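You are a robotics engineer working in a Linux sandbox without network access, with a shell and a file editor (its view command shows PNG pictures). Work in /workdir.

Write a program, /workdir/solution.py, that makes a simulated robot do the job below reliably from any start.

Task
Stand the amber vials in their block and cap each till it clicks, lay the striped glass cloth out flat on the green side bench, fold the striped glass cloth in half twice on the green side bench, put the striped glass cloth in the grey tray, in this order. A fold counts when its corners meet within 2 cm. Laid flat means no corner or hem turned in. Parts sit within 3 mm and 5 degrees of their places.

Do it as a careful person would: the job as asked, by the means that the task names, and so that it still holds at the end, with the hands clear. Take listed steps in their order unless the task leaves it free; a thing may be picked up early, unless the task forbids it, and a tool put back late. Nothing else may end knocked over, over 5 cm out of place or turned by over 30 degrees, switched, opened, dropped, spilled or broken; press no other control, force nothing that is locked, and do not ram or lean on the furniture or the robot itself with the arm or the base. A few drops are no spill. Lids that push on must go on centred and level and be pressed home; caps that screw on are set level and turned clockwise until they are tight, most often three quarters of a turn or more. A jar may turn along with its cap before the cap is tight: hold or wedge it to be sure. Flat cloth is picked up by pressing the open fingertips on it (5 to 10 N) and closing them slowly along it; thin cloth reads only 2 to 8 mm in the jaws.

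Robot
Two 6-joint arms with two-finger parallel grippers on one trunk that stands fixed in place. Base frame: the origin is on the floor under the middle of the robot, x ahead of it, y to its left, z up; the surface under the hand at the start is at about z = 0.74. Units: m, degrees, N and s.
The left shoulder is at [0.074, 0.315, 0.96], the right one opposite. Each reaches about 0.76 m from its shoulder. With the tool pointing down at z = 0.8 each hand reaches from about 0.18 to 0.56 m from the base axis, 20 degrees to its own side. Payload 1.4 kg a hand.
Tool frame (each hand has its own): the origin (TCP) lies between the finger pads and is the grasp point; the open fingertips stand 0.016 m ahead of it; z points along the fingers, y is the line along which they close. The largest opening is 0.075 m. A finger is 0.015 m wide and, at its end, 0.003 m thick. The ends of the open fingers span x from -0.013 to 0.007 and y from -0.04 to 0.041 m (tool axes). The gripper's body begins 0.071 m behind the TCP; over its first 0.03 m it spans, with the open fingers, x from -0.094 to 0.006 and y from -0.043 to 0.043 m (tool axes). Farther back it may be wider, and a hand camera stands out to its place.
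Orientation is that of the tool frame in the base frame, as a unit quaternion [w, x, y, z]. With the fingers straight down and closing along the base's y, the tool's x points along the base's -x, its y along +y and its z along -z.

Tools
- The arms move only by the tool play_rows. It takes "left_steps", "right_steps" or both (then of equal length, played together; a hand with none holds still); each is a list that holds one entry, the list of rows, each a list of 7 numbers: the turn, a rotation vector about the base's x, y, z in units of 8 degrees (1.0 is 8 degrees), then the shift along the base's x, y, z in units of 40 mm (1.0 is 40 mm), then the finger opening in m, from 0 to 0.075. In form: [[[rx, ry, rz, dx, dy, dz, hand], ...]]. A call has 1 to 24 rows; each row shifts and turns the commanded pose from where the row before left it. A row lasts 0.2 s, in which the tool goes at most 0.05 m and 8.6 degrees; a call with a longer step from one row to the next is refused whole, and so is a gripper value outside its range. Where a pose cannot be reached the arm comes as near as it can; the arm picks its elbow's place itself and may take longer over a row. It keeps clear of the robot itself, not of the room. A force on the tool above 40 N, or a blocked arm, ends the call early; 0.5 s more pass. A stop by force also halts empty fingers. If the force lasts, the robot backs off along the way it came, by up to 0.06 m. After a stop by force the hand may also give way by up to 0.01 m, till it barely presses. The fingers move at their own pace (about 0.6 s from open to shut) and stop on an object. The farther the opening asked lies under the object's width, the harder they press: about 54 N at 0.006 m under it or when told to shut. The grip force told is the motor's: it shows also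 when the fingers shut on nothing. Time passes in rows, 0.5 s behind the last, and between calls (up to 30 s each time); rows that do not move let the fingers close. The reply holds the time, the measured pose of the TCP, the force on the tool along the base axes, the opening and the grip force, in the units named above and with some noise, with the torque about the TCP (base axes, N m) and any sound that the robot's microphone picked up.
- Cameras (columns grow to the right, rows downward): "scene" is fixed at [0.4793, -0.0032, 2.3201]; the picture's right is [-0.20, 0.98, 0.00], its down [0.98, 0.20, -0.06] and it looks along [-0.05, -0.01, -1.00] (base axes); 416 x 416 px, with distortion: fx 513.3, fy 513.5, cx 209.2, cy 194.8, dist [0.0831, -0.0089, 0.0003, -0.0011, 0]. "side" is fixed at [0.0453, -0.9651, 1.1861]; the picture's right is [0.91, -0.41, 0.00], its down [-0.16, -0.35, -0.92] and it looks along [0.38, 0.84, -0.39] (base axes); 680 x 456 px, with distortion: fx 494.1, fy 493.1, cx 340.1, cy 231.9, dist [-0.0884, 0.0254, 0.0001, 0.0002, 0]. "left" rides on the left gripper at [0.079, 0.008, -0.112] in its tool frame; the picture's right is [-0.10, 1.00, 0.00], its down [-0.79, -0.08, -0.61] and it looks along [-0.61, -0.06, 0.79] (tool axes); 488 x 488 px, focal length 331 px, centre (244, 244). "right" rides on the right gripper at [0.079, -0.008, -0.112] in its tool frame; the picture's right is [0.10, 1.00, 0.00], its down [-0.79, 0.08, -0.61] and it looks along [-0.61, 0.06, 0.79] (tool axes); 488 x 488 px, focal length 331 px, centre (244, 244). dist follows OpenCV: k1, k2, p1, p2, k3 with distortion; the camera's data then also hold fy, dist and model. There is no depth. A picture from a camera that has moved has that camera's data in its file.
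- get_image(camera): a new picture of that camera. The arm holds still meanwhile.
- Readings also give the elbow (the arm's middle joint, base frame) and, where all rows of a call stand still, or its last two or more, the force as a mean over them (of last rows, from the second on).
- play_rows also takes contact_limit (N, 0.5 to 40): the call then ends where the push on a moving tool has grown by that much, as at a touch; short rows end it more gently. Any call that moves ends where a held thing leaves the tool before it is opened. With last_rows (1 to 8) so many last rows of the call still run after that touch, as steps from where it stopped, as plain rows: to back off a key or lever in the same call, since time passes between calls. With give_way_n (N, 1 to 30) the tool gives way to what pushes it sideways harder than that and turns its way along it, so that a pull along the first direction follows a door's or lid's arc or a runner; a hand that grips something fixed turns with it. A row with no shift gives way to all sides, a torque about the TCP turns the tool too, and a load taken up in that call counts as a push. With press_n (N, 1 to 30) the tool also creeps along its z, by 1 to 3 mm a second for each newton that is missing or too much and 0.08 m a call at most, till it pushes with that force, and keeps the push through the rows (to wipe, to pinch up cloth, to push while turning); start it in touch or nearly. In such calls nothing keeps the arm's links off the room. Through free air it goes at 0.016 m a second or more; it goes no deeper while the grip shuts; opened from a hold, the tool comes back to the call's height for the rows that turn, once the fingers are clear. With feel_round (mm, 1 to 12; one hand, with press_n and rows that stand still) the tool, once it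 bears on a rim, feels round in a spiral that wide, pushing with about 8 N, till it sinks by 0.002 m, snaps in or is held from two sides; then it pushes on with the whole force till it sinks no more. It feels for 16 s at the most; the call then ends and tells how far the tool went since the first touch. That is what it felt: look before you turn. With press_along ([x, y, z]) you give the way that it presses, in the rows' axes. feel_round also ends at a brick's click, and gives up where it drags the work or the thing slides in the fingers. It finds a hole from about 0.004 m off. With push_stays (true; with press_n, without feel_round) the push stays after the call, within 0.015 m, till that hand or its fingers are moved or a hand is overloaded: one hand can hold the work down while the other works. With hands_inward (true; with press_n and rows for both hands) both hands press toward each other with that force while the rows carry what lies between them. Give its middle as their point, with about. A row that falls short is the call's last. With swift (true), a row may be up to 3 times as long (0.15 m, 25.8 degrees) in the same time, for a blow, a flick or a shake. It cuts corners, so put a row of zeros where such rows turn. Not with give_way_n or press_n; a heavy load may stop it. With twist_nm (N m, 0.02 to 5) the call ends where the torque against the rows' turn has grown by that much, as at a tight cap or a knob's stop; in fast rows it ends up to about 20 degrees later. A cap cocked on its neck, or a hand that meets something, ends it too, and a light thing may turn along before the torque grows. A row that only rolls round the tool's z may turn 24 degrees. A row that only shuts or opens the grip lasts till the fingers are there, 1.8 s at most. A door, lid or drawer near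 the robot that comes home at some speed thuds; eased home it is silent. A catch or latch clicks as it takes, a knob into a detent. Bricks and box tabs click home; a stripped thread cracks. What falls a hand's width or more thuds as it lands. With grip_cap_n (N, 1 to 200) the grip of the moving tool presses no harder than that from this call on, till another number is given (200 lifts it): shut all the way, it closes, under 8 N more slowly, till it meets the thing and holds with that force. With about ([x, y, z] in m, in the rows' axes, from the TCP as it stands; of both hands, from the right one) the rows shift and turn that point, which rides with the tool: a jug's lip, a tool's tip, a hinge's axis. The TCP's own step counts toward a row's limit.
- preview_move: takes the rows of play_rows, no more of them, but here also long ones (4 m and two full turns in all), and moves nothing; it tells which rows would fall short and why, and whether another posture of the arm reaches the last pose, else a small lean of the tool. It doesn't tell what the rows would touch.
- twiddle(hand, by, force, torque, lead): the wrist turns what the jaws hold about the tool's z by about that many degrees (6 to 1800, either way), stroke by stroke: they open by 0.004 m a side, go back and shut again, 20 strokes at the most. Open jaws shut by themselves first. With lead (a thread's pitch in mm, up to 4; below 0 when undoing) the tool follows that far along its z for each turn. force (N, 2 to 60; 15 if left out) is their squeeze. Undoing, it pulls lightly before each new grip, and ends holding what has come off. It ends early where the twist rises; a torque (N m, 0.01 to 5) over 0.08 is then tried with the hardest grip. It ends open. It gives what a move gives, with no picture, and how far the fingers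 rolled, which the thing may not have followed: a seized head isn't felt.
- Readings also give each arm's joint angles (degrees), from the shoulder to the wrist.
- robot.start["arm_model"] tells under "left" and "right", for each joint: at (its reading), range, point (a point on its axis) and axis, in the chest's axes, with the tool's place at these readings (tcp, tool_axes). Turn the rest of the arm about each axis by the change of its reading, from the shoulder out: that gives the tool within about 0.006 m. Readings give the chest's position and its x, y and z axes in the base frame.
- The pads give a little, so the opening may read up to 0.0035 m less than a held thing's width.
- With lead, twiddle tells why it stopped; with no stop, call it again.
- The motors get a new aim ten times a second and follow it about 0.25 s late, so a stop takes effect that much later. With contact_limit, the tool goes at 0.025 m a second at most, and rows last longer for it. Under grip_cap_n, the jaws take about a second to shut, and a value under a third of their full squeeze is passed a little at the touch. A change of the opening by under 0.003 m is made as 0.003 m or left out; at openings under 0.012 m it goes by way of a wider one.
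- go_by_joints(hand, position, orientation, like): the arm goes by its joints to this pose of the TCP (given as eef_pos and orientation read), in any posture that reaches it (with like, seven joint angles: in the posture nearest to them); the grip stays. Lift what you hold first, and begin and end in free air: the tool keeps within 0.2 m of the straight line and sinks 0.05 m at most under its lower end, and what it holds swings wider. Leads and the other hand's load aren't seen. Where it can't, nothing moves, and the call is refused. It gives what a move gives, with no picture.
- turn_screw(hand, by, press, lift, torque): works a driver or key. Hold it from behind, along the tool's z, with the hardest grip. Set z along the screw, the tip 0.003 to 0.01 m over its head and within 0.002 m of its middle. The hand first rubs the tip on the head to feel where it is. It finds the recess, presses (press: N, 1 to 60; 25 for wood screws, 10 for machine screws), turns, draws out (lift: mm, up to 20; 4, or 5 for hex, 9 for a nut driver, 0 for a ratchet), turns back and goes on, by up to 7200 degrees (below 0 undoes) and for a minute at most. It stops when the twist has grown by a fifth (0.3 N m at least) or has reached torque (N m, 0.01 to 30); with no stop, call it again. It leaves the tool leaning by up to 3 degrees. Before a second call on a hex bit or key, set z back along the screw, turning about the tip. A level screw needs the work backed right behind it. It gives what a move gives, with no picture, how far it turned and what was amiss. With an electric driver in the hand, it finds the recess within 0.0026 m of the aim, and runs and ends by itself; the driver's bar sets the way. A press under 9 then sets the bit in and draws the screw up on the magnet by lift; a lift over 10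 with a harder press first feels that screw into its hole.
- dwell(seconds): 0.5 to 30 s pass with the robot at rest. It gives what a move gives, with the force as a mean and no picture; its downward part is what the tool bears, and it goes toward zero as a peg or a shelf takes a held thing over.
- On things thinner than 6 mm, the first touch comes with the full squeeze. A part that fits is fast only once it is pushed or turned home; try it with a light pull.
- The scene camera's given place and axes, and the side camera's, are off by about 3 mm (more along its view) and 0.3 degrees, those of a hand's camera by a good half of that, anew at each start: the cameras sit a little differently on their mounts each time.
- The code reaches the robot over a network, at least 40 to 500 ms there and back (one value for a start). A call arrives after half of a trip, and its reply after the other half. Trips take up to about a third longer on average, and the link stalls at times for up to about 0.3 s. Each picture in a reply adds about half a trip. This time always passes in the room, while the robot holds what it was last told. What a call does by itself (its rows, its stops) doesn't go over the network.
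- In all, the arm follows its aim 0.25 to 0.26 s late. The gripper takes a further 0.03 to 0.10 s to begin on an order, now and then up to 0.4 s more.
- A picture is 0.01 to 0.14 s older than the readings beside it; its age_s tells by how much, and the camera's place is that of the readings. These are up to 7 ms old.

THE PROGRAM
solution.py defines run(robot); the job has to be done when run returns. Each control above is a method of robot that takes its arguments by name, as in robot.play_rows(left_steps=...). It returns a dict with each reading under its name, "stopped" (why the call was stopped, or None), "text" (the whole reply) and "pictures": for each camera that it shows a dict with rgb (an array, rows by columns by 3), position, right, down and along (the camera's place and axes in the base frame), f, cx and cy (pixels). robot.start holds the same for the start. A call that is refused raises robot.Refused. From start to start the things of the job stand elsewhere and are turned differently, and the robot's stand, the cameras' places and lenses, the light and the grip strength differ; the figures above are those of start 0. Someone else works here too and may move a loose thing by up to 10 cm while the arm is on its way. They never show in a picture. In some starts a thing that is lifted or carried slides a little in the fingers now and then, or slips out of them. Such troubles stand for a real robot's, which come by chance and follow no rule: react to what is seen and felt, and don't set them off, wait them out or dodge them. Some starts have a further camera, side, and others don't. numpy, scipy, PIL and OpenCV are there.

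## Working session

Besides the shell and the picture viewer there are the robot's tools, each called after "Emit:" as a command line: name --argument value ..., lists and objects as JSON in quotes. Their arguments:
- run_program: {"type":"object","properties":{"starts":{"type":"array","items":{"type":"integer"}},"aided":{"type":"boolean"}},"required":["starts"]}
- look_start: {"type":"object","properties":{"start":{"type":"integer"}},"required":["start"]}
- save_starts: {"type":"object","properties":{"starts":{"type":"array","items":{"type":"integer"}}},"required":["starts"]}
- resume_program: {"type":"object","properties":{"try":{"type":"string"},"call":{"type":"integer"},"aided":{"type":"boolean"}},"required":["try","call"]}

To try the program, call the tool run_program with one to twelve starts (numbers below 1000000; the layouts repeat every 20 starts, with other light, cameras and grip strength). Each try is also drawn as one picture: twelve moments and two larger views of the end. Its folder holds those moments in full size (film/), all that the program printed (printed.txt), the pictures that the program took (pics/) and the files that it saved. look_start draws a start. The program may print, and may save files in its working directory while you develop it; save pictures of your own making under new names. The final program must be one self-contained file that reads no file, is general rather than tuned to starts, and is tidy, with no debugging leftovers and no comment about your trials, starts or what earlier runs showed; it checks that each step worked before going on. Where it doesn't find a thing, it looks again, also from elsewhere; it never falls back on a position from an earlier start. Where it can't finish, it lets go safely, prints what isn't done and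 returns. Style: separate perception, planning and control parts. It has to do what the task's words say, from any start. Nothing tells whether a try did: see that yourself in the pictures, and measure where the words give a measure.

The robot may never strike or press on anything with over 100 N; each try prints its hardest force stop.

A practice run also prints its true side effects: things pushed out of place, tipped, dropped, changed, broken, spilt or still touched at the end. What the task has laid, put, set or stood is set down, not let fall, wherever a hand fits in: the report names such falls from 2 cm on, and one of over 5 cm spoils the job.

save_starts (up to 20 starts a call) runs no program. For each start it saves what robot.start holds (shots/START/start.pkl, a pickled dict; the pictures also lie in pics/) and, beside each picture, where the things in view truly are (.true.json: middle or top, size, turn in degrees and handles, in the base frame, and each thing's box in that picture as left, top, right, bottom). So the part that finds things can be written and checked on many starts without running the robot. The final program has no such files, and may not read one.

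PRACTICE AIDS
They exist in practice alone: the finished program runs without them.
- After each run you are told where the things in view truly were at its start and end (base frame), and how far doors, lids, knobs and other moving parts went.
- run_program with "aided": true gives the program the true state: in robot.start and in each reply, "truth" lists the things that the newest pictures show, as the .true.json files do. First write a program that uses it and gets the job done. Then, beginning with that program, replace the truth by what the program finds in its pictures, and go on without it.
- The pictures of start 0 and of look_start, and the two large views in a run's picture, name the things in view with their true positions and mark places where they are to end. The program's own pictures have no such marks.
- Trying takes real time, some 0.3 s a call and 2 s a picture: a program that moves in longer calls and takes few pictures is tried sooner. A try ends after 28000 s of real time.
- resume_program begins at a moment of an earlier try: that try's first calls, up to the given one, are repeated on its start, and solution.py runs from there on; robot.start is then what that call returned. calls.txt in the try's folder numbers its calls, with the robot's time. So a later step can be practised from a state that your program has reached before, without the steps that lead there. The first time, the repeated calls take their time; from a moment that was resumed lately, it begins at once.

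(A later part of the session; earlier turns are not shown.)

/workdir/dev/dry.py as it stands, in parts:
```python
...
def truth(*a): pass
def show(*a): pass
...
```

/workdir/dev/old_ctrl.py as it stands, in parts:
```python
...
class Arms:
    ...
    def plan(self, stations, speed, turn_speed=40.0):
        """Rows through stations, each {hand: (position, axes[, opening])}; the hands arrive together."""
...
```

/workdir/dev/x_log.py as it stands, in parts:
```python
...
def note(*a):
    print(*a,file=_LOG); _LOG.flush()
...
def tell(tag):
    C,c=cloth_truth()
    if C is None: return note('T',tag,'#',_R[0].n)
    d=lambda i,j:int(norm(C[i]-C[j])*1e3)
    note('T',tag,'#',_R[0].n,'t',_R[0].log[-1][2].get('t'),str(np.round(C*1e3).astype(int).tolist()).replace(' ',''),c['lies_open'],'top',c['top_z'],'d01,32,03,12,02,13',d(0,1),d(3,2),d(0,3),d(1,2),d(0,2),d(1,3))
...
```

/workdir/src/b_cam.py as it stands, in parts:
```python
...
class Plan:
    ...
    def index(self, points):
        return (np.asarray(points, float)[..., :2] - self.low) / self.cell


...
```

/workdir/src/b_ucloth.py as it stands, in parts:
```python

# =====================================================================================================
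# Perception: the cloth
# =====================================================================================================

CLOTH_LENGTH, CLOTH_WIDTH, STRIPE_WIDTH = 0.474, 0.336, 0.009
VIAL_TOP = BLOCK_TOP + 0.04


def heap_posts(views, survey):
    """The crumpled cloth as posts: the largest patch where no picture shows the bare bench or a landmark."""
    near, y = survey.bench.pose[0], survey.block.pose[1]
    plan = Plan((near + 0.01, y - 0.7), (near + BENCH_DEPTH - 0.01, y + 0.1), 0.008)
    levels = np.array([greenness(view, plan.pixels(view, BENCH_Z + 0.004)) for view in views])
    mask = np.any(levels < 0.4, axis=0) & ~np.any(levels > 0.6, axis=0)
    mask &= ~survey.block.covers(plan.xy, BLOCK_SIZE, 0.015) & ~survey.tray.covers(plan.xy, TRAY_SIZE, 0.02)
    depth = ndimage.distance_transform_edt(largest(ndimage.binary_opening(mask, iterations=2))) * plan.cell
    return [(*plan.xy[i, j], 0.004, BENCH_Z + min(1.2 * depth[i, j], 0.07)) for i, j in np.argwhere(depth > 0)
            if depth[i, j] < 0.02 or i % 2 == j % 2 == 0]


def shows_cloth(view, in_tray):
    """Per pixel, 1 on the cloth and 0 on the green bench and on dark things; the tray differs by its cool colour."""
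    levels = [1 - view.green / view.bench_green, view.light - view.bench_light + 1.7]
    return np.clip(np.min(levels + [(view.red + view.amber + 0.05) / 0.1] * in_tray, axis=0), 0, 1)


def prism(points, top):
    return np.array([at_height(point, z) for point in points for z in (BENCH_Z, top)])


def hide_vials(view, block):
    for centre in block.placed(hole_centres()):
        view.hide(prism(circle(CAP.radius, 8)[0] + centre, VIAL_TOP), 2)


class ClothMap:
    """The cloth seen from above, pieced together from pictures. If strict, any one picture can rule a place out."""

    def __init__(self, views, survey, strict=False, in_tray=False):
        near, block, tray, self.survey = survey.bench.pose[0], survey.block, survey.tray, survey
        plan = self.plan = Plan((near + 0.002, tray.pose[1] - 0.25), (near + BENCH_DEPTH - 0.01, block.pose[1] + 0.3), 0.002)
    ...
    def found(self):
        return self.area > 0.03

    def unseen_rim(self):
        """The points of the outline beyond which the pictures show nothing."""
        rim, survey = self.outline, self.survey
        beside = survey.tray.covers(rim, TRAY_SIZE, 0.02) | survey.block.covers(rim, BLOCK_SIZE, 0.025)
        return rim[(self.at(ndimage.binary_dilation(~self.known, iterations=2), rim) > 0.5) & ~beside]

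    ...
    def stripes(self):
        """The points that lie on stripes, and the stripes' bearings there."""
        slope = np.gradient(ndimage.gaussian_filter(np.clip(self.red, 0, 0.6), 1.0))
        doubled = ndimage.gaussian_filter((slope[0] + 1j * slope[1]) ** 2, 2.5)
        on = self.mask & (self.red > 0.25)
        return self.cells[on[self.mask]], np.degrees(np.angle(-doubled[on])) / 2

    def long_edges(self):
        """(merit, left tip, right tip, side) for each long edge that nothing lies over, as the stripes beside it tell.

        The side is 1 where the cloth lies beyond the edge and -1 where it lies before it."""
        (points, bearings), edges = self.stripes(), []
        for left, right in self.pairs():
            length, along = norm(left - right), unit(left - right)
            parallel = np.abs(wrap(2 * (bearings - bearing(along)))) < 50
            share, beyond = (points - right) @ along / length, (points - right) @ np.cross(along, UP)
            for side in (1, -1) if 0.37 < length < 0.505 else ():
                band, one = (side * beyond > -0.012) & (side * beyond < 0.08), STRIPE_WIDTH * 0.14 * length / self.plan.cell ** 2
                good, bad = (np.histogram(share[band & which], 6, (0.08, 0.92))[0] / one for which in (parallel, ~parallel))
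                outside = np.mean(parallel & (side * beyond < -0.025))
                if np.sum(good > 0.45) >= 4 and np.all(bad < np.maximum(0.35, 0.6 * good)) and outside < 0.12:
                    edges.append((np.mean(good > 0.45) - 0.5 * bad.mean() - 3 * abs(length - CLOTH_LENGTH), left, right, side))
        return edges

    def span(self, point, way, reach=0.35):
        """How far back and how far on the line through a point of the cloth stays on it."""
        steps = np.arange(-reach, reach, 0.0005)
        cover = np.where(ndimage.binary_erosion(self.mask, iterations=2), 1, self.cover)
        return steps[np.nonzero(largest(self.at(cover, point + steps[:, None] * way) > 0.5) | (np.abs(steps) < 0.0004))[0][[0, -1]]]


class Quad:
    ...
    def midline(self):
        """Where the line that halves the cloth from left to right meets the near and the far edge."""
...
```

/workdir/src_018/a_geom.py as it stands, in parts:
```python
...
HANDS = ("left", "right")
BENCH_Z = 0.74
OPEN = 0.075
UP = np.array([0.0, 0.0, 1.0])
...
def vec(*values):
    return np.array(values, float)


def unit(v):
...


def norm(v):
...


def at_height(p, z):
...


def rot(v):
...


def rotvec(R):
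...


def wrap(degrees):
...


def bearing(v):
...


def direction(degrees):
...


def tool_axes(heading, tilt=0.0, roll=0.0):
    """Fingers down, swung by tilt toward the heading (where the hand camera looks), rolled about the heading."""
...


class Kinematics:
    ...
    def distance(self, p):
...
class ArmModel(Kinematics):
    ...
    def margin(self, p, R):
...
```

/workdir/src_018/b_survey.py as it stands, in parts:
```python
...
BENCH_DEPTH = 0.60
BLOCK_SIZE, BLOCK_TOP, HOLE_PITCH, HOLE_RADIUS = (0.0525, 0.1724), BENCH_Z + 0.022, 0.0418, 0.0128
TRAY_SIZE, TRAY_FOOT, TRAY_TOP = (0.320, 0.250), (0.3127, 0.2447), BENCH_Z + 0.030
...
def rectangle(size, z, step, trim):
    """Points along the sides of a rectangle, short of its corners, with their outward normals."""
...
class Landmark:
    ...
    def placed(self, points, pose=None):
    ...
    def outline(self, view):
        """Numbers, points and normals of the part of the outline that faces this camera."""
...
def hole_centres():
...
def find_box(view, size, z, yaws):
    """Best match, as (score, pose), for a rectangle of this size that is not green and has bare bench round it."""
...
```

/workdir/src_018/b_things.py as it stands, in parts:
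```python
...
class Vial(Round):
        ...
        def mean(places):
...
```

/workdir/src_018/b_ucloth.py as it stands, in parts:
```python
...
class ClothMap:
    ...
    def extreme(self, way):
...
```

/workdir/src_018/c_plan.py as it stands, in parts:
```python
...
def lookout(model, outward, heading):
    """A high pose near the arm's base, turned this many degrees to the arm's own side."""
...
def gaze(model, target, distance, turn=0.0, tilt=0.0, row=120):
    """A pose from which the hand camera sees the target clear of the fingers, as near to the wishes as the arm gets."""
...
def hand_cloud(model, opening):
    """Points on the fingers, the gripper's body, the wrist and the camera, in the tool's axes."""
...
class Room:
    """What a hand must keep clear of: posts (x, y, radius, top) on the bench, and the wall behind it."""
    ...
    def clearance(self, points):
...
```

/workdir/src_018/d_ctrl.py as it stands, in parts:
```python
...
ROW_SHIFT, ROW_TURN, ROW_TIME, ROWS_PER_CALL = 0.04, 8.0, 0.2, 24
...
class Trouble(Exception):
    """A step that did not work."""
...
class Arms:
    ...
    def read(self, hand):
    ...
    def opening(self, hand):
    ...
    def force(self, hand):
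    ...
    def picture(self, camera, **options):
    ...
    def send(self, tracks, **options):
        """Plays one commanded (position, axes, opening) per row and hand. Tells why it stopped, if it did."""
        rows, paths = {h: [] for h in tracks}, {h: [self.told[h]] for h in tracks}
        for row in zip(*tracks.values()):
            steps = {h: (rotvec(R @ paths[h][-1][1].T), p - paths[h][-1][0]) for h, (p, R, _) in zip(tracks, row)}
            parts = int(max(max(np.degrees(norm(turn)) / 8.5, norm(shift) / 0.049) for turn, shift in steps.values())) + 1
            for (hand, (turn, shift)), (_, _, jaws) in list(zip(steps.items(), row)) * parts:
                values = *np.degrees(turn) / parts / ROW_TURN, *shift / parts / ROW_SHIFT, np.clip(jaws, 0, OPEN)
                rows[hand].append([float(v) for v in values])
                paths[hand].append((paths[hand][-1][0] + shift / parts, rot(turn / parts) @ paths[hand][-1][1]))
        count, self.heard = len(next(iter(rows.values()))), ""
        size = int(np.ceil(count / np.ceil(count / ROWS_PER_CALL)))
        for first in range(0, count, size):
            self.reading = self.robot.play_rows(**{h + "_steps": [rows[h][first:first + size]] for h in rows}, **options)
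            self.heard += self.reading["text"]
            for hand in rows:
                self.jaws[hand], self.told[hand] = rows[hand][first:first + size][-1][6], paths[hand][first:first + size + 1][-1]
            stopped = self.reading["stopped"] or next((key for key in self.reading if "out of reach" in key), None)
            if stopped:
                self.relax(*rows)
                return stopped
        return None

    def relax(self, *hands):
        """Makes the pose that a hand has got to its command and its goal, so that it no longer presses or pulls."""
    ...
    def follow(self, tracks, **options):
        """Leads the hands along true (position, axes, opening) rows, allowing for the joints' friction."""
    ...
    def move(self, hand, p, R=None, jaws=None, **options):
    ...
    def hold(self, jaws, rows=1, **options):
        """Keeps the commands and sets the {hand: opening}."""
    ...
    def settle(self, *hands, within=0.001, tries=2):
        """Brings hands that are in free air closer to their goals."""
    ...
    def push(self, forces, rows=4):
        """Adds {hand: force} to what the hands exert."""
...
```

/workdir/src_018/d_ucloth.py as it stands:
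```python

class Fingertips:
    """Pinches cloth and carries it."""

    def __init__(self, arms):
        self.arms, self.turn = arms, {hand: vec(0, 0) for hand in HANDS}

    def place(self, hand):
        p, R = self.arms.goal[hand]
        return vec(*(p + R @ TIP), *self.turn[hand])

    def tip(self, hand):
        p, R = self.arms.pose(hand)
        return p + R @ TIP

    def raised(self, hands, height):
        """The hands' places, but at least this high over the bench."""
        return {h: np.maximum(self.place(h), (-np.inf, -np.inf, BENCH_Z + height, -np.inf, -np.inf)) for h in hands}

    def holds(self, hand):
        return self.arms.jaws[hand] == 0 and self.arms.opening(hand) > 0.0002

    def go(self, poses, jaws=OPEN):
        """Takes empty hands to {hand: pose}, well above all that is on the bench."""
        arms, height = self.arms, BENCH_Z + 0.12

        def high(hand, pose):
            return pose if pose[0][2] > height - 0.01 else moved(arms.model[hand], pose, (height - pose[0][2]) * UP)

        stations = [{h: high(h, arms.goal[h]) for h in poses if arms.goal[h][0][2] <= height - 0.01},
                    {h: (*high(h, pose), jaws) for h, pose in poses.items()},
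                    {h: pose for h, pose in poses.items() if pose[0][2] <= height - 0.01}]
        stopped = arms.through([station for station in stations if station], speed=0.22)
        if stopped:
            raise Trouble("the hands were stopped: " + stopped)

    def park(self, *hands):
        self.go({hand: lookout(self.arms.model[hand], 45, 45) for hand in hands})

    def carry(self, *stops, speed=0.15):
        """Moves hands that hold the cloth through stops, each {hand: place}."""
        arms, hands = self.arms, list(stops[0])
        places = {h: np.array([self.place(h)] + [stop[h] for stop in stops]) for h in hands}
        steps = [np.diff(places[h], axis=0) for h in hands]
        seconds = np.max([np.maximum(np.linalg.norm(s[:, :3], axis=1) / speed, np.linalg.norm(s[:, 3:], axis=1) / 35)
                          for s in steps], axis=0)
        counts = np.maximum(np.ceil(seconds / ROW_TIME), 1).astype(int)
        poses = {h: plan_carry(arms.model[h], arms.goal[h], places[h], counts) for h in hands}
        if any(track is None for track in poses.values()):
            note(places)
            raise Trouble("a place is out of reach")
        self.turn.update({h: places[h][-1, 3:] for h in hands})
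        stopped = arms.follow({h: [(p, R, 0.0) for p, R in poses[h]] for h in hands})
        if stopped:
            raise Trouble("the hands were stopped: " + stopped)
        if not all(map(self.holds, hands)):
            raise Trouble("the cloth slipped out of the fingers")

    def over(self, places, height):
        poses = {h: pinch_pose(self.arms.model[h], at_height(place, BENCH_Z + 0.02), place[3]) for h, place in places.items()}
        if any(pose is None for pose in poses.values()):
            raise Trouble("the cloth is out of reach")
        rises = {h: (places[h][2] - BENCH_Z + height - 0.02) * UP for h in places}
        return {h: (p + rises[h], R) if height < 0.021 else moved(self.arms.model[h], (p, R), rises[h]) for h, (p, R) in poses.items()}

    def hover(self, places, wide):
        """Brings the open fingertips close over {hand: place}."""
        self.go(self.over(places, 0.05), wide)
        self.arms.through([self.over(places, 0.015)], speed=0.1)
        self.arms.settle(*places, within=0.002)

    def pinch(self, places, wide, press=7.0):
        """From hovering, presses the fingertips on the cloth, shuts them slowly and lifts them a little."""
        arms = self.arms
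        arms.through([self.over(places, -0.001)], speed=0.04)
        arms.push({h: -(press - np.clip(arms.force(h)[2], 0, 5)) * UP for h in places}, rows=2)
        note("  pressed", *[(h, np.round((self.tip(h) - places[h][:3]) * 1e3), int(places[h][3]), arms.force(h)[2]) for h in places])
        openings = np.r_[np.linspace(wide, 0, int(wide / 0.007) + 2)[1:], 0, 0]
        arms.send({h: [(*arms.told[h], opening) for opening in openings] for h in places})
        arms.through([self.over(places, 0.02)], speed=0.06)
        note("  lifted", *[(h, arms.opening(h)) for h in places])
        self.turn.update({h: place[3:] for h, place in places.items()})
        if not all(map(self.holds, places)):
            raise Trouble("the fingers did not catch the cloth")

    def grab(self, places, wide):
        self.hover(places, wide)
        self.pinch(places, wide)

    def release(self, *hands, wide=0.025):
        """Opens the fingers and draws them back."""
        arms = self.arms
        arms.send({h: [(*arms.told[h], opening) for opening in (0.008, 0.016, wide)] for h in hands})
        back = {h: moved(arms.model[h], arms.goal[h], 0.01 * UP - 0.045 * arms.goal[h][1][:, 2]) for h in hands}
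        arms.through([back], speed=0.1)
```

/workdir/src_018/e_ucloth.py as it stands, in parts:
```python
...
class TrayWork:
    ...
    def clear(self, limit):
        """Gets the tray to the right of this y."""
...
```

View /workdir/dev/m0.png

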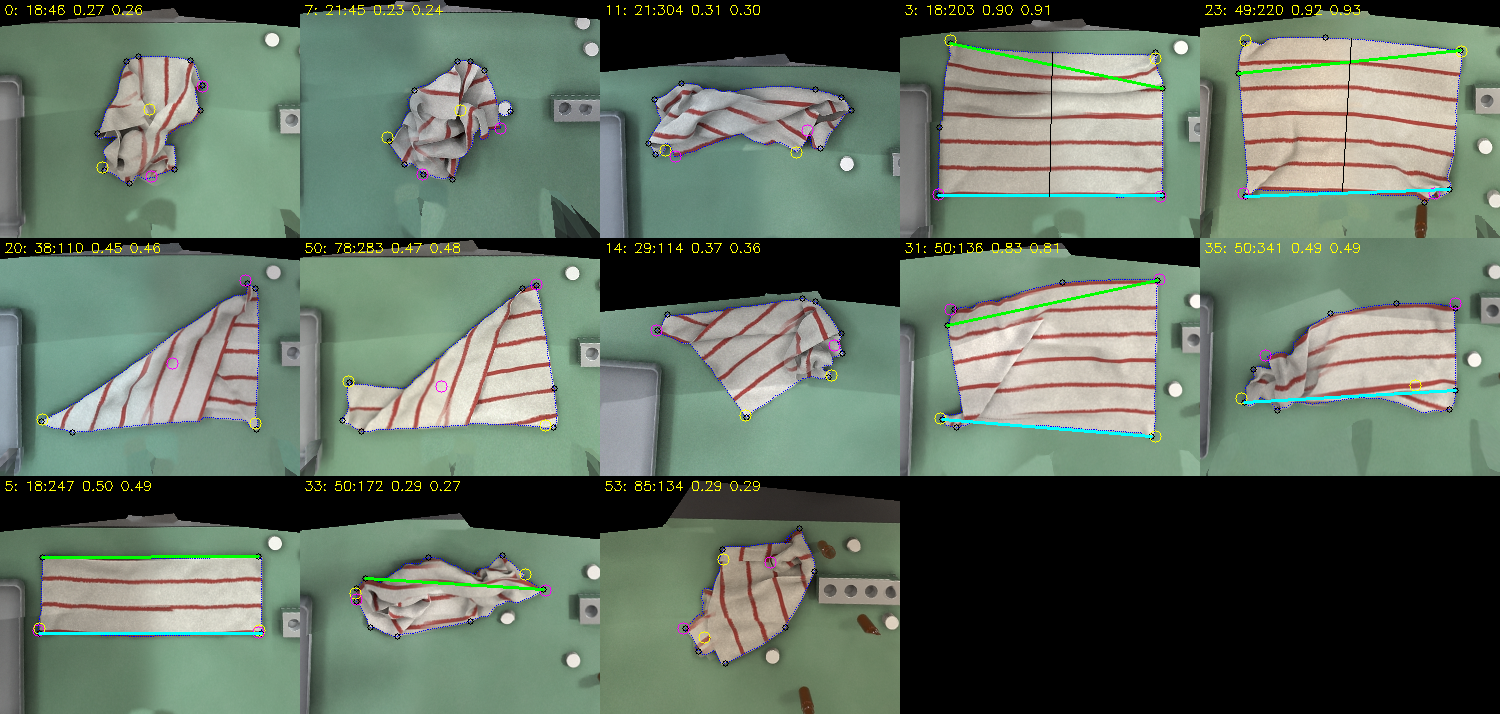

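```bash
cd /workdir && python3 - <<'E'
s=open('src/b_ucloth.py').read()
a=s.index('    def long_edges(self):'); b=s.index('    def span(self')
s=s[:a]+'''    def extreme(self, point, way, radius=0.09):
        """The point of the outline round this one that lies farthest this way."""
        close = self.outline[np.linalg.norm(self.outline - point, axis=1) < radius]
        return close[np.argmax(close @ way)]

    def long_edges(self):
        """(merit, left corner, right corner, side) for each long edge that nothing lies over, as the stripes tell.

        The side is 1 where the cloth lies beyond the edge and -1 where it lies before it."""
        (points, bearings), edges = self.stripes(), []
        for (a, b), side in ((pair, side) for pair in self.pairs() for side in (1, -1)):
            left, right = (self.extreme(tip, way * (a - b) - side * np.cross(a - b, UP)) for tip, way in ((a, 1), (b, -1)))
            length, along = norm(left - right), unit(left - right)
            share, beyond = (points - right) @ along / length, side * (points - right) @ np.cross(along, UP)
            parallel, band = np.abs(wrap(2 * (bearings - bearing(along)))) < 50, (beyond > -0.015) & (beyond < 0.08)
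            one_stripe = STRIPE_WIDTH * 0.14 * length / self.plan.cell ** 2
            good, bad = (np.histogram(share[band & which], 6, (0.08, 0.92))[0] / one_stripe for which in (parallel, ~parallel))
            merit = np.mean(good > 0.45) - 0.5 * bad.mean() - 3 * abs(length - CLOTH_LENGTH)
            if merit > 0.55 and length < 0.505 and np.all(bad < np.maximum(0.35, 0.6 * good)) and np.mean(parallel & (beyond < -0.03)) < 0.1:
                edges.append((merit, left, right, side))
        return edges

'''+s[b:]
open('src/b_ucloth.py','w').write(s)

open('src/c_uplan.py','w').write('''

# =====================================================================================================
# Planning: holding cloth. A place is (x, y, z, heading, tilt, roll) of a hand's fingertips.
# =====================================================================================================

TIP = vec(0.003, 0.0, 0.016)
AHEAD, LEFT = vec(1, 0, 0), vec(0, 1, 0)
SIDE = {"left": 1.0, "right": -1.0}
MOST_TWIST = 108.0


def other(hand):
    return HANDS[1 - HANDS.index(hand)]


def shifted(place, by):
    return place + np.r_[by, 0, 0, 0]


def least_angle(model, tip, axes_at, most):
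    """The smallest angle at which the arm reaches the tip with these axes, or None."""
    def reached(angle):
        R = axes_at(angle)
        return model.margin(tip - R @ TIP, R) > 3

    good = next((angle for angle in sorted(range(-30, most + 1, 5), key=abs) if reached(angle)), None)
    if good:
        bad = good - 5 * np.sign(good)
        for _ in range(4):
            good, bad = ((good + bad) / 2, bad) if reached((good + bad) / 2) else (good, (good + bad) / 2)
    return good


def level_place(model, point, heading, tilt=0.0):
    """The place with both fingertips level on this point and a tilt as near to the given one as the arm reaches, or None."""
    extra = least_angle(model, at_height(point, BENCH_Z + 0.02), lambda angle: tool_axes(heading, tilt + angle), int(50 - tilt))
    return None if extra is None else vec(*point[:3], heading, tilt + extra, 0)


def leaning(model, tip, axes):
    """The pose with the fingertips here and these axes, but leaning away from the arm's base as far as it must."""
    axis = np.cross(direction(model.radial(tip)), UP)

    def axes_at(angle):
        return rot(np.radians(angle) * axis) @ axes

    angle = least_angle(model, tip, axes_at, 45 if tip[2] < BENCH_Z + 0.04 else 100)
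    return None if angle is None else (tip - axes_at(angle) @ TIP, axes_at(angle))


def carry_pose(model, place):
    return leaning(model, place[:3], tool_axes(*place[3:]))


def moved(model, pose, by):
    """The pose shifted by so much, leaning if it must."""
    p, R = pose
    return leaning(model, p + R @ TIP + by, R) or (p + by, R)


def turned(model, point, heading, tilt=0.0):
    """The place at this point whose heading is as near to the given one as the wrist allows."""
    radial = model.radial(point)
    return vec(*point, radial + np.clip(heading - radial, -MOST_TWIST, MOST_TWIST), tilt, 0)


def reachable(model, places):
    return all(carry_pose(model, place) is not None for a, b in zip(places, places[1:]) for place in np.linspace(a, b, 4))


def plan_carry(model, start, stops, counts):
    """Poses from the start pose through the places, with so many rows from each to the next; None if out of reach."""
    places = np.vstack([np.linspace(a, b, count + 1)[1:] for a, b, count in zip(stops, stops[1:], counts)])
    poses = [carry_pose(model, place) for place in np.vstack([stops[0], places])]
    if any(pose is None for pose in poses):
        return None
    first = rotvec(start[1] @ poses[0][1].T)
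    fade = min(1 + np.degrees(norm(first)) / 5, len(places))
    axes = [rot(first * max(1 - row / fade, 0)) @ R for row, (_, R) in enumerate(poses)][1:]
    return [(place[:3] - R @ TIP, R) for place, R in zip(places, axes)]


def plan_pinch(model, room, point, wish, turn=0.0):
    """(cost, place) for a pinch at the point that closes about across the wished heading and is then turned by so much."""
    cloud, best = hand_cloud(model, 0.06), (np.inf, None)
    for change, flip in ((change, flip) for change in sorted(range(-90, 91, 15), key=abs) for flip in (0, 180)):
        twist = wrap(wish + change + flip - model.radial(point))
        cost = (change / 30) ** 2 + abs(twist) / 300 + max(abs(twist) - 100, abs(twist + turn) - 100, 0) / 20
        place = level_place(model, point, model.radial(point) + twist) if cost < best[0] else None
        if place is not None:
            gap = room.clearance(point + (cloud - TIP) @ tool_axes(*place[3:]).T)
            cost += abs(place[4]) / 25 + (3 * max(1 - gap / 0.01, 0)) ** 2
            best = (cost, place) if cost < best[0] else best
    return best


def plan_lay(end, way, hang, run, lean=0.0):
    """Places for laying what hangs this far below the fingertips, as they go so far along the way to the end.

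    The path is shallow where the cloth touches down, so that its end trails and does not curl under."""
    ramp = np.clip(run - hang + 0.045, 0.09, 0.16)
    roll = lean * np.sign(np.cross(way, direction(end[3]))[2])
    return [shifted(end, (hang + 0.018) * UP - run * way), shifted(end, (hang - 0.035) * UP - (run - ramp) * way),
            end + (0, 0, 0.008 + 0.0002 * lean, 0, 0, roll)]
''')

s=open('src/d_ctrl.py').read()
s=s.replace("rows[hand].append([float(v) for v in values])","rows[hand].append([round(float(v), 6) for v in values])")
open('src/d_ctrl.py','w').write(s)

open('src/d_ucloth.py','w').write('''

class Fingertips:
    """Pinches cloth, carries it and lets it go."""

    def __init__(self, arms):
        self.arms, self.angles = arms, {hand: np.zeros(3) for hand in HANDS}

    def place(self, hand):
        p, R = self.arms.goal[hand]
        return vec(*(p + R @ TIP), *self.angles[hand])

    def tip(self, hand):
        p, R = self.arms.pose(hand)
        return p + R @ TIP

    def apart(self):
        return norm(self.tip("left") - self.tip("right"))

    def holds(self, hand):
        return self.arms.jaws[hand] == 0 and self.arms.opening(hand) > 0.0002

    def through(self, stations, speed):
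        stopped = self.arms.through(stations, speed=speed)
        if stopped:
            raise Trouble("the hands were stopped: " + stopped)

    def go(self, poses, jaws=OPEN):
        """Takes empty hands to {hand: pose}, well above all that is on the bench."""
        arms, height = self.arms, BENCH_Z + 0.12

        def high(hand, pose):
            return pose if pose[0][2] > height - 0.01 else moved(arms.model[hand], pose, (height - pose[0][2]) * UP)

        stations = [{h: high(h, arms.goal[h]) for h in poses if arms.goal[h][0][2] <= height - 0.01},
                    {h: (*high(h, pose), jaws) for h, pose in poses.items()},
                    {h: pose for h, pose in poses.items() if pose[0][2] <= height - 0.01}]
        self.through([station for station in stations if station], 0.22)

    def park(self, *hands):
        self.go({hand: lookout(self.arms.model[hand], 45, 45) for hand in hands})

    def carry(self, *stops, speed=0.15):
        """Moves hands that hold the cloth through stops, each {hand: place}."""
        arms, hands = self.arms, list(stops[0])
        places = {h: np.array([self.place(h)] + [stop[h] for stop in stops]) for h in hands}
        steps = [np.diff(places[h], axis=0) for h in hands]
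        seconds = np.max([np.maximum(np.linalg.norm(s[:, :3], axis=1) / speed, np.linalg.norm(s[:, 3:], axis=1) / 35)
                          for s in steps], axis=0)
        counts = np.maximum(np.ceil(seconds / ROW_TIME), 1).astype(int)
        poses = {h: plan_carry(arms.model[h], arms.goal[h], places[h], counts) for h in hands}
        if any(track is None for track in poses.values()):
            note(places)
            raise Trouble("a place is out of reach")
        self.angles.update({h: places[h][-1, 3:] for h in hands})
        stopped = arms.follow({h: [(p, R, 0.0) for p, R in poses[h]] for h in hands})
        if stopped:
            raise Trouble("the hands were stopped: " + stopped)
        if not all(map(self.holds, hands)):
            raise Trouble("the cloth slipped out of the fingers")

    def over(self, places, height):
        """The poses at this height over {hand: place}."""
        poses = {h: (place[:3] - R @ TIP, R) for h, place in places.items() for R in [tool_axes(*place[3:])]}
        return {h: (p + height * UP, R) if height < 0.021 else moved(self.arms.model[h], (p, R), height * UP)
                for h, (p, R) in poses.items()}

    def hover(self, places, wide):
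        """Brings the open fingertips close over {hand: place}."""
        self.go(self.over(places, 0.05), wide)
        self.through([self.over(places, 0.015)], 0.1)
        self.arms.settle(*places, within=0.002)

    def rub(self, places, first, last, newtons):
        """Presses the fingertips down, slowly changes their opening, and lifts them a little.

        Two hands meanwhile move along the line between them, so that they neither pull nor push the cloth there."""
        arms, drift = self.arms, {hand: np.zeros(3) for hand in places}
        for hand in places if len(places) > 1 else ():
            way = unit((places[other(hand)] - places[hand])[:3])
            drift[hand] = (first - last) / 2 * abs(direction(places[hand][3] + 90) @ way) * way
        self.through([self.over(places, -0.001)], 0.04)
        arms.push({h: -newtons * UP for h in places}, rows=2)
        note("  pressed", *[(h[0], np.round((self.tip(h) - places[h][:3]) * 1e3), np.round(places[h][3:5]), arms.force(h)[2]) for h in places])
        parts = np.r_[np.linspace(0, 1, int(abs(last - first) / 0.007) + 2)[1:], 1, 1]
        if arms.send({h: [(arms.told[h][0] + s * drift[h], arms.told[h][1], first + s * (last - first)) for s in parts] for h in places}):
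            arms.push({h: -newtons * UP for h in places}, rows=2)
            arms.hold({h: last for h in places}, rows=4)
        self.through([self.over({h: shifted(place, drift[h]) for h, place in places.items()}, 0.02)], 0.06)
        self.angles.update({h: place[3:] for h, place in places.items()})

    def pinch(self, places, wide):
        self.rub(places, wide, 0.0, OPT["press"])
        note("  lifted", *[(h[0], self.arms.opening(h)) for h in places])
        if not all(map(self.holds, places)):
            raise Trouble("the fingers did not catch the cloth")

    def smooth_out(self, hands, wide):
        """Lets go of cloth that is held just over the bench, and draws out the pleat that the pinch made."""
        places = {h: level_place(self.arms.model[h], at_height(self.place(h), BENCH_Z), *self.angles[h][:2]) for h in hands}
        if any(place is None for place in places.values()):
            return self.release(*hands)
        self.through([self.over(places, 0.008)], 0.06)
        self.rub(places, 0.0, wide, OPT["unpress"])

    def release(self, *hands):
        """Opens the fingers and draws them back."""
        arms = self.arms
        arms.send({h: [(*arms.told[h], opening) for opening in (0.008, 0.016, 0.025)] for h in hands})
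        arms.through([{h: moved(arms.model[h], arms.goal[h], 0.01 * UP - 0.045 * arms.goal[h][1][:, 2]) for h in hands}], speed=0.1)
''')

open('src/e_ucloth.py','w').write('''

# =====================================================================================================
# The job: making room for the cloth
# =====================================================================================================

OPT = dict(press=8.0, unpress=5.0, wide=0.05, along=0, unpinch=1, hangs=1, side=1, second=0.07, taut=0.012, stow=0)


class Mover:
    """Slides the tray or the block along the bench, and back again."""

    def __init__(self, tips, mark, hand):
        self.tips, self.arms, self.model, self.hand = tips, tips.arms, tips.arms.model[hand], hand
        self.mark, self.home = mark, None
        if hand == "right":
            self.name, self.size, self.top = "tray", TRAY_SIZE, TRAY_TOP - 0.01
            self.handle, self.heading, self.width = vec(0, TRAY_SIZE[1] / 2 - 0.003, BENCH_Z + 0.012), 0.0, 0.003
        else:
            self.name, self.size, self.top = "block", BLOCK_SIZE, BLOCK_TOP
            self.handle, self.heading, self.width = vec(0, 0, BENCH_Z + 0.007), -90.0, BLOCK_SIZE[0]

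    def rim(self):
        return self.mark.placed(rectangle(self.size, self.top, 0.01, 0.0)[0])

    def fits(self, view):
        view = copy.copy(view)
        view.clear = view.clear.copy()
        if self.name == "block":
            hide_vials(view, self.mark)
        return self.mark.follow(view, (14, 8, 4, 2)) > 0.5

    def find(self):
        """Looks where it stands now."""
        mark, before = self.mark, self.mark.pose
        for turn in (0, 30, -30):
            pose = gaze(self.model, at_height(before, self.top), 0.2 + 0.8 * max(self.size), turn, 0, 130)
            if pose is None:
                continue
            self.tips.go({self.hand: pose})
            view = self.arms.picture(self.hand)
            for start in (before, None):
                mark.pose = find_box(view, self.size, self.top, range(-45, 46, 5))[1] if start is None else start
                if mark.pose is not None and self.fits(view):
                    note(self.name, mark.pose, turn, start is None)
                    return
        mark.pose = before
        raise Trouble("the %s was not found" % self.name)

    def slide(self, goal):
        arms, hand, wide = self.arms, self.hand, min(self.width + 0.027, OPEN)
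        for tilt in range(0, 46, 5):
            poses = [(self.mark.placed(self.handle, (*pose, 0)) - R @ TIP, R) for pose in np.linspace(self.mark.pose, goal, 5)
                     for R in [tool_axes(np.degrees(pose[2]) + self.heading, tilt)]]
            if min(self.model.margin(p + z * UP, R) for p, R in poses for z in (0, 0.07)) > 3:
                break
        else:
            raise Trouble("the %s is out of reach" % self.name)
        self.tips.go({hand: (poses[0][0] + 0.035 * UP, poses[0][1])}, wide)
        arms.settle(hand, within=0.002)
        stopped = arms.move(hand, *poses[0], speed=0.04)
        if not stopped and arms.pose(hand)[0][2] < poses[0][0][2] + 0.008:
            arms.send({hand: [(*arms.told[hand], opening) for opening in (*np.linspace(wide, self.width, 4), 0, 0)]})
            note("  rim", arms.opening(hand))
            if arms.opening(hand) > max(self.width - 0.005, 0.0005):
                arms.through([{hand: pose} for pose in poses[1:]], speed=0.06)
            arms.relax(hand)
            arms.hold({hand: wide}, rows=2)
        arms.move(hand, *moved(self.model, arms.goal[hand], 0.07 * UP), speed=0.08)
        self.mark.pose = vec(*goal)

    def bring(self, goal):
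        self.home = self.mark.pose if self.home is None else self.home
        for _ in range(4):
            if norm((self.mark.pose - goal) / (0.015, 0.012, 0.08)) < 1:
                return
            self.slide(goal)
            self.find()
        raise Trouble("the %s could not be moved" % self.name)

    def put_back(self):
        if self.home is not None:
            self.find()
            self.bring(self.home)


# =====================================================================================================
# The job: the cloth
# =====================================================================================================

class ClothWork:
    """Spreads the cloth, folds it twice and puts it in the tray."""

    def __init__(self, place):
        self.arms, self.survey, self.models = place.arms, place.survey, place.models
        self.tips = Fingertips(self.arms)
        self.tray, self.block = Mover(self.tips, self.survey.tray, "right"), Mover(self.tips, self.survey.block, "left")
        self.edge = self.survey.bench.pose[0]
        self.near, self.middle, self.tries = max(self.edge + 0.025, 0.28), 0.0, 0

    def spot(self, ahead, left=0.0, height=0.0):
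        """A point measured from the middle of the near edge of the cloth's place."""
        return vec(self.near + ahead, self.middle + left, BENCH_Z + height)

    def make_room(self):
        """Chooses the cloth's place before the robot, and slides the block and the tray out of it."""
        tray, block = self.survey.tray, self.survey.block
        self.tips.park("left")
        least, most = self.survey.ends[0] + 0.57, self.block.rim()[:, 1].min() - 0.29
        if most < max(least, -0.115):
            self.block.find()
            self.block.bring(block.pose + (0, max(least, -0.05) - most, 0))
            self.tips.park("left")
            most = self.block.rim()[:, 1].min() - 0.29
        self.middle = min(-0.05 if least < -0.02 else max(least, 0.05), most)
        self.tray.find()
        goal = vec(max(self.edge + 0.18, 0.45), min(self.middle - 0.31 - TRAY_SIZE[1] / 2, tray.pose[1]), 0)
        if self.tray.rim()[:, 1].max() > self.middle - 0.3 or tray.pose[0] > goal[0] + 0.06:
            self.tray.bring(goal)

    def room(self):
        posts = [(x, y, 0.026, VIAL_TOP) for x, y, _ in self.survey.block.placed(hole_centres())]
        return Room(posts + [(x, y, 0.004, TRAY_TOP) for x, y, _ in self.tray.rim()], self.survey)

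    def nearer_hand(self, point):
        return min(HANDS, key=lambda hand: self.models[hand].distance(point))

    def views(self, targets, distance=0.42):
        """Pictures from above of {hand: point}."""
        poses = {h: gaze(self.models[h], p, distance, -self.models[h].radial(p), 0, 110) for h, p in targets.items()}
        poses = {hand: pose for hand, pose in poses.items() if pose is not None}
        if poses:
            self.tips.go(poses)
        return [self.arms.picture(hand) for hand in poses]

    def look(self):
        """Maps the cloth, looking on where its outline runs out of sight or where it is not found."""
        views = [view for ahead in (0.06, 0.26) for view in self.views({h: self.spot(ahead, 0.17 * SIDE[h]) for h in HANDS})]
        elsewhere = [self.spot(0.15, -0.45), self.spot(0.15, 0.45), self.spot(-0.05), self.spot(0.42)]
        for _ in range(5):
            seen = ClothMap(views, self.survey)
            unseen = seen.unseen_rim() if seen.found() else []
            if seen.found() and len(unseen) < 8 or not seen.found() and not elsewhere:
                break
            target = unseen[len(unseen) // 2] if seen.found() else elsewhere.pop(0)
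            hand = self.nearer_hand(target)
            self.tips.park(other(hand))
            views += self.views({hand: target})
        show(seen, "look", views)
        if not seen.found():
            raise Trouble("the cloth was not found")
        return seen

    # ----- spreading -----

    def trail(self, hand):
        """Lets the cloth hang from one hand and lays it out in a line, so that its lowest corner shows."""
        tips, side, model = self.tips, SIDE[hand], self.models[hand]
        end = turned(model, self.spot(0.3, 0.25 * side), 0.0)
        for back in np.arange(0.19, -0.1, -0.03):
            way = end[:3] - vec(max(self.edge + 0.05, 0.27), self.middle - back * side, BENCH_Z)
            path = plan_lay(end, unit(way), 0.55, norm(way))
            if reachable(model, path):
                break
        tips.park(other(hand))
        tips.carry({hand: shifted(end, (0.4 - end[0], 0.1 * side - end[1], 0.4)) if tips.tip(hand)[2] > BENCH_Z + 0.2
                    else np.r_[at_height(tips.tip(hand), BENCH_Z + 0.3), tips.angles[hand][0], 0, 0]},
                   {hand: shifted(path[0], 0.1 * unit(way) + 0.03 * UP)}, {hand: path[0]})
        self.arms.hold({hand: 0.0}, rows=3)
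        truth("hung")
        tips.carry(*[{hand: place} for place in path[1:]])
        tips.release(hand)

    def hang(self, seen, avoid=None):
        """Pinches the cloth where it sticks out, away from the given point, and trails it."""
        options = []
        for rank, tip in enumerate(seen.tips()[:5]):
            hand, inward = self.nearer_hand(tip), seen.inward(tip)
            cost, place = plan_pinch(self.models[hand], self.room(), tip + 0.03 * inward, bearing(inward))
            options += [(cost + (0.5 * rank if avoid is None else -20 * norm(tip - avoid)), rank, hand, place)] * (place is not None)
        if not options:
            raise Trouble("the cloth is out of reach")
        _, _, hand, place = sorted(options)[self.tries % min(len(options), 3)]
        self.tips.park(other(hand))
        mark_places({hand: place})
        self.tips.hover({hand: place}, 0.06)
        self.tries += 1
        self.tips.pinch({hand: place}, 0.06)
        self.tries = 0
        self.trail(hand)
        return self.tips.tip(hand)

    def pair(self, centre, apart, headings):
        return {h: turned(self.models[h], centre + SIDE[h] * apart / 2 * LEFT, headings[h]) for h in HANDS}

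    def stretch(self, height, headings):
        """Lifts the cloth with both hands and parts them until it is taut. Tells how far apart they then are."""
        tips, centre, apart = self.tips, self.spot(0.14, 0, height), self.tips.apart() - 0.025
        between = (tips.tip("left") + tips.tip("right") + centre) / 3
        tips.carry({h: shifted(tips.place(h), 0.06 * UP + 0.008 * unit(between - tips.tip(h))) for h in HANDS},
                   self.pair(centre, apart, headings))
        while tips.apart() > apart - 0.014 and apart < 0.6:
            apart += 0.025
            tips.carry(self.pair(centre, apart, headings))
        note("  taut %.3f %.3f" % (apart, tips.apart())); truth("taut")
        return tips.apart()

    def lay_pair(self, ends, way, hang, nearest, lean=0.0):
        """Lays what hangs from both hands, with as long a run as the arms and the bench allow."""
        farthest = min(0.74, self.edge + BENCH_DEPTH - 0.06)
        for run in np.arange(hang + 0.12, 0.1, -0.015):
            paths = {h: plan_lay(ends[h], way, hang, run, lean) for h in HANDS}
            if all(nearest < paths[h][0][0] < farthest and reachable(self.models[h], paths[h]) for h in HANDS):
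                break
        note("  lay", way[0], "hang %.3f run %.3f" % (hang, run))
        self.tips.carry({h: shifted(paths[h][0], 0.01 * UP) for h in HANDS}, speed=0.12)
        self.arms.hold({h: 0.0 for h in HANDS}, rows=4)
        self.tips.carry(*[{h: paths[h][k] for h in HANDS} for k in range(3)], speed=0.12)

    def spread_by(self, seen, left, right, side, is_edge):
        """Takes the cloth by two tips, stretches it and lays it so that it trails on this side (1: beyond the hands)."""
        turn, places, wide = 90 - bearing(left - right), {}, OPT["wide"]
        for hand, tip in zip(HANDS, (left, right)):
            inward = seen.inward(tip)
            point, wish = tip + 0.028 * inward, bearing(inward)
            along, body = SIDE[hand] * unit(right - left), side * np.cross(unit(left - right), UP)
            if is_edge and OPT["along"] and inward @ body > 0.5:
                point, wish = tip + (wide / 2 + 0.002) * along + 0.016 * body, bearing(body)
            places[hand] = plan_pinch(self.models[hand], self.room(), point, wish, turn)[1]
        if any(place is None for place in places.values()):
            raise Trouble("the cloth is out of reach")
        mark_places(places)
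        self.tips.hover(places, wide)
        self.tips.pinch(places, wide)
        headings = {h: places[h][3] + turn for h in HANDS}
        apart = self.stretch(0.36 if is_edge else 0.42, headings)
        hang = CLOTH_WIDTH - 0.018 if is_edge else 0.29 if apart > 0.51 else 0.36
        end = self.spot(0.02 if is_edge else 0.04) if side > 0 else self.spot(CLOTH_WIDTH - 0.02)
        ends = self.pair(end, apart + (OPT["taut"] if is_edge else 0.0), headings)
        self.lay_pair(ends, -side * AHEAD, hang, 0.22 if is_edge or apart > 0.51 else max(self.edge, 0.22))
        if is_edge and OPT["unpinch"]:
            self.tips.smooth_out(HANDS, wide)
        else:
            self.tips.release(*HANDS)

    # ----- folding -----

    def fold(self, quad, layers):
        """Lifts the cloth by the two ends of its middle line and lays it down doubled, the crease toward the robot."""
        tips, models, ends, wide = self.tips, self.models, quad.midline(), (0.05, OPT["second"])[layers - 1]
        axis, centre = bearing(ends[1] - ends[0]), ends.mean(axis=0)
        far = "left" if centre[1] + 0.004 * axis > 0 else "right"
        near, side, depth = other(far), SIDE[far], (0.02, 0.016)[layers - 1] * direction(axis)
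        places = {far: level_place(models[far], ends[1] - depth, axis),
                  near: level_place(models[near], ends[0] + depth, axis, (15, 30)[layers - 1])}
        if any(place is None for place in places.values()):
            raise Trouble("the cloth's middle line is out of reach")
        mark_places(places); note("  midline", np.round(ends[:, :2] * 1e3).tolist())
        tips.go({near: lookout(models[near], -15, -20)}, wide)
        for hand in places:
            tips.hover({hand: places[hand]}, wide)
        tips.pinch(places, wide)
        if layers > 1 and min(map(self.arms.opening, HANDS)) < 0.0028:
            raise Trouble("the fingers did not catch both layers")
        hang = (CLOTH_LENGTH, CLOTH_WIDTH)[layers - 1] / 2 - wide / 2
        apart, lifted = norm(ends[1] - ends[0] - 2 * depth) + 0.004, centre + (hang + 0.04) * UP
        tilts = {far: (places[far][4], -10 * (layers - 1)), near: (places[near][4], 25 * (layers - 1))}

        def held(middle, part):
            turn = axis + part * (90 * side - axis)
            return {h: turned(models[h], middle + way * apart / 2 * direction(turn), turn, np.interp(part, (0, 1), tilts[h]))
                    for h, way in ((far, 1), (near, -1))}

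        end = vec(max(self.near + 0.04, 0.36), 0.05 * side, BENCH_Z)
        over = at_height(end + 0.16 * AHEAD, lifted[2])
        tips.carry(held(lifted, 0), speed=0.1)
        truth("lifted")
        tips.carry(*[held(lifted + part * (over - lifted), part) for part in np.linspace(0, 1, 5)[1:]], speed=0.1)
        truth("turned")
        self.lay_pair(held(end, 1), -AHEAD, hang, 0.22, lean=35)
        truth("laid")
        tips.release(*HANDS)

    def stow(self, quad):
        """Takes the folded cloth by its last crease and draws it over the tray's rim into the tray."""
        tips, tray, model = self.tips, self.survey.tray, self.models["right"]
        self.tray.find()
        depth, wide = ((0.012, 0.05), (0.02, 0.065))[OPT["stow"]]
        place = level_place(model, quad.midline()[0] + depth * quad.ahead, bearing(quad.left))
        if place is None:
            raise Trouble("the folded cloth is out of reach")
        tips.park("left")
        tips.hover({"right": place}, wide)
        tips.pinch({"right": place}, wide)
        yaw = float(np.degrees(tray.pose[2]))
        path = [vec(*tray.placed((0, y, BENCH_Z + z)), yaw, 0, roll)
                for y, z, roll in ((0.33, 0.23, 0), (0.3, 0.2, 0), (0.08, 0.125, 0), (-0.08, 0.018, 25))]
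        tips.carry({"right": shifted(place, 0.06 * quad.ahead + 0.23 * UP)}, {"right": path[0]}, speed=0.1)
        truth("carried")
        tips.carry(*[{"right": place} for place in path[1:]], speed=0.1)
        truth("laid")
        tips.release("right")

    def let_go(self):
        """After a step that did not work: lays down what is held, and frees the hands."""
        arms, tips = self.arms, self.tips
        holders, shut = [hand for hand in HANDS if tips.holds(hand)], [hand for hand in HANDS if arms.jaws[hand] == 0]
        try:
            if holders and max(tips.tip(hand)[2] for hand in holders) < BENCH_Z + 0.05:
                tips.smooth_out(shut, 0.05)
            elif len(holders) == 1:
                self.trail(holders[0])
            elif holders:
                pairs = [self.pair(self.spot(ahead, 0, height), max(tips.apart() - 0.02, 0.24), dict.fromkeys(HANDS, 0.0))
                         for ahead, height in ((0.1, 0.35), (0.27, 0.015))]
                tips.carry(*pairs)
        except Trouble as trouble:
            note("TROUBLE in let_go", trouble)
        low = [hand for hand in HANDS if arms.jaws[hand] == 0]
        if low:
            tips.release(*low)
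''')
E
python3 dev/t_edge.py 018 3 23 31 35 33 20 50 2 24 | tail -9
```

```text
3 0.4s [441. 323. 478. 302.] [93. 87. 87. 93.] 10 10 [(0.99, -1), (0.95, 1), (0.95, 1), (0.99, -1), (0.9, 1), (0.9, 1)]
23 0.4s [461. 328. 432. 304.] [ 96. 100.  58. 112.] 20 12 [(0.96, 1), (0.96, 1), (0.85, -1), (0.83, -1)]
31 0.4s [439. 244. 442. 328.] [ 90. 119.  46.  90.] 25 30 [(0.91, 1), (0.56, -1), (0.89, 1), (0.56, -1)]
35 0.4s [447.  78. 440. 214.] [100. 119.  63. 115.] 63 18 []
33 0.3s [390.  95. 376.   4.] [ 63. 112. 136.  60.] 70 0 [(0.64, 1), (0.64, 1)]
20 0.4s [ 19. 529. 458. 300.] [74. 84. 52. 53.] 20 23 []
50 0.4s [450.  83. 450. 304.] [ 83.  90. 100.  96.] 21 66 []
2 0.3s [476. 326. 470. 341.] [24. 90. 81. 90.] 8 31 [(0.99, 1), (0.99, -1)]
24 0.3s [463. 330. 454. 303.] [ 77.  90.  80. 123.] 22 8 [(0.97, 1), (0.95, -1), (0.94, -1)]
```

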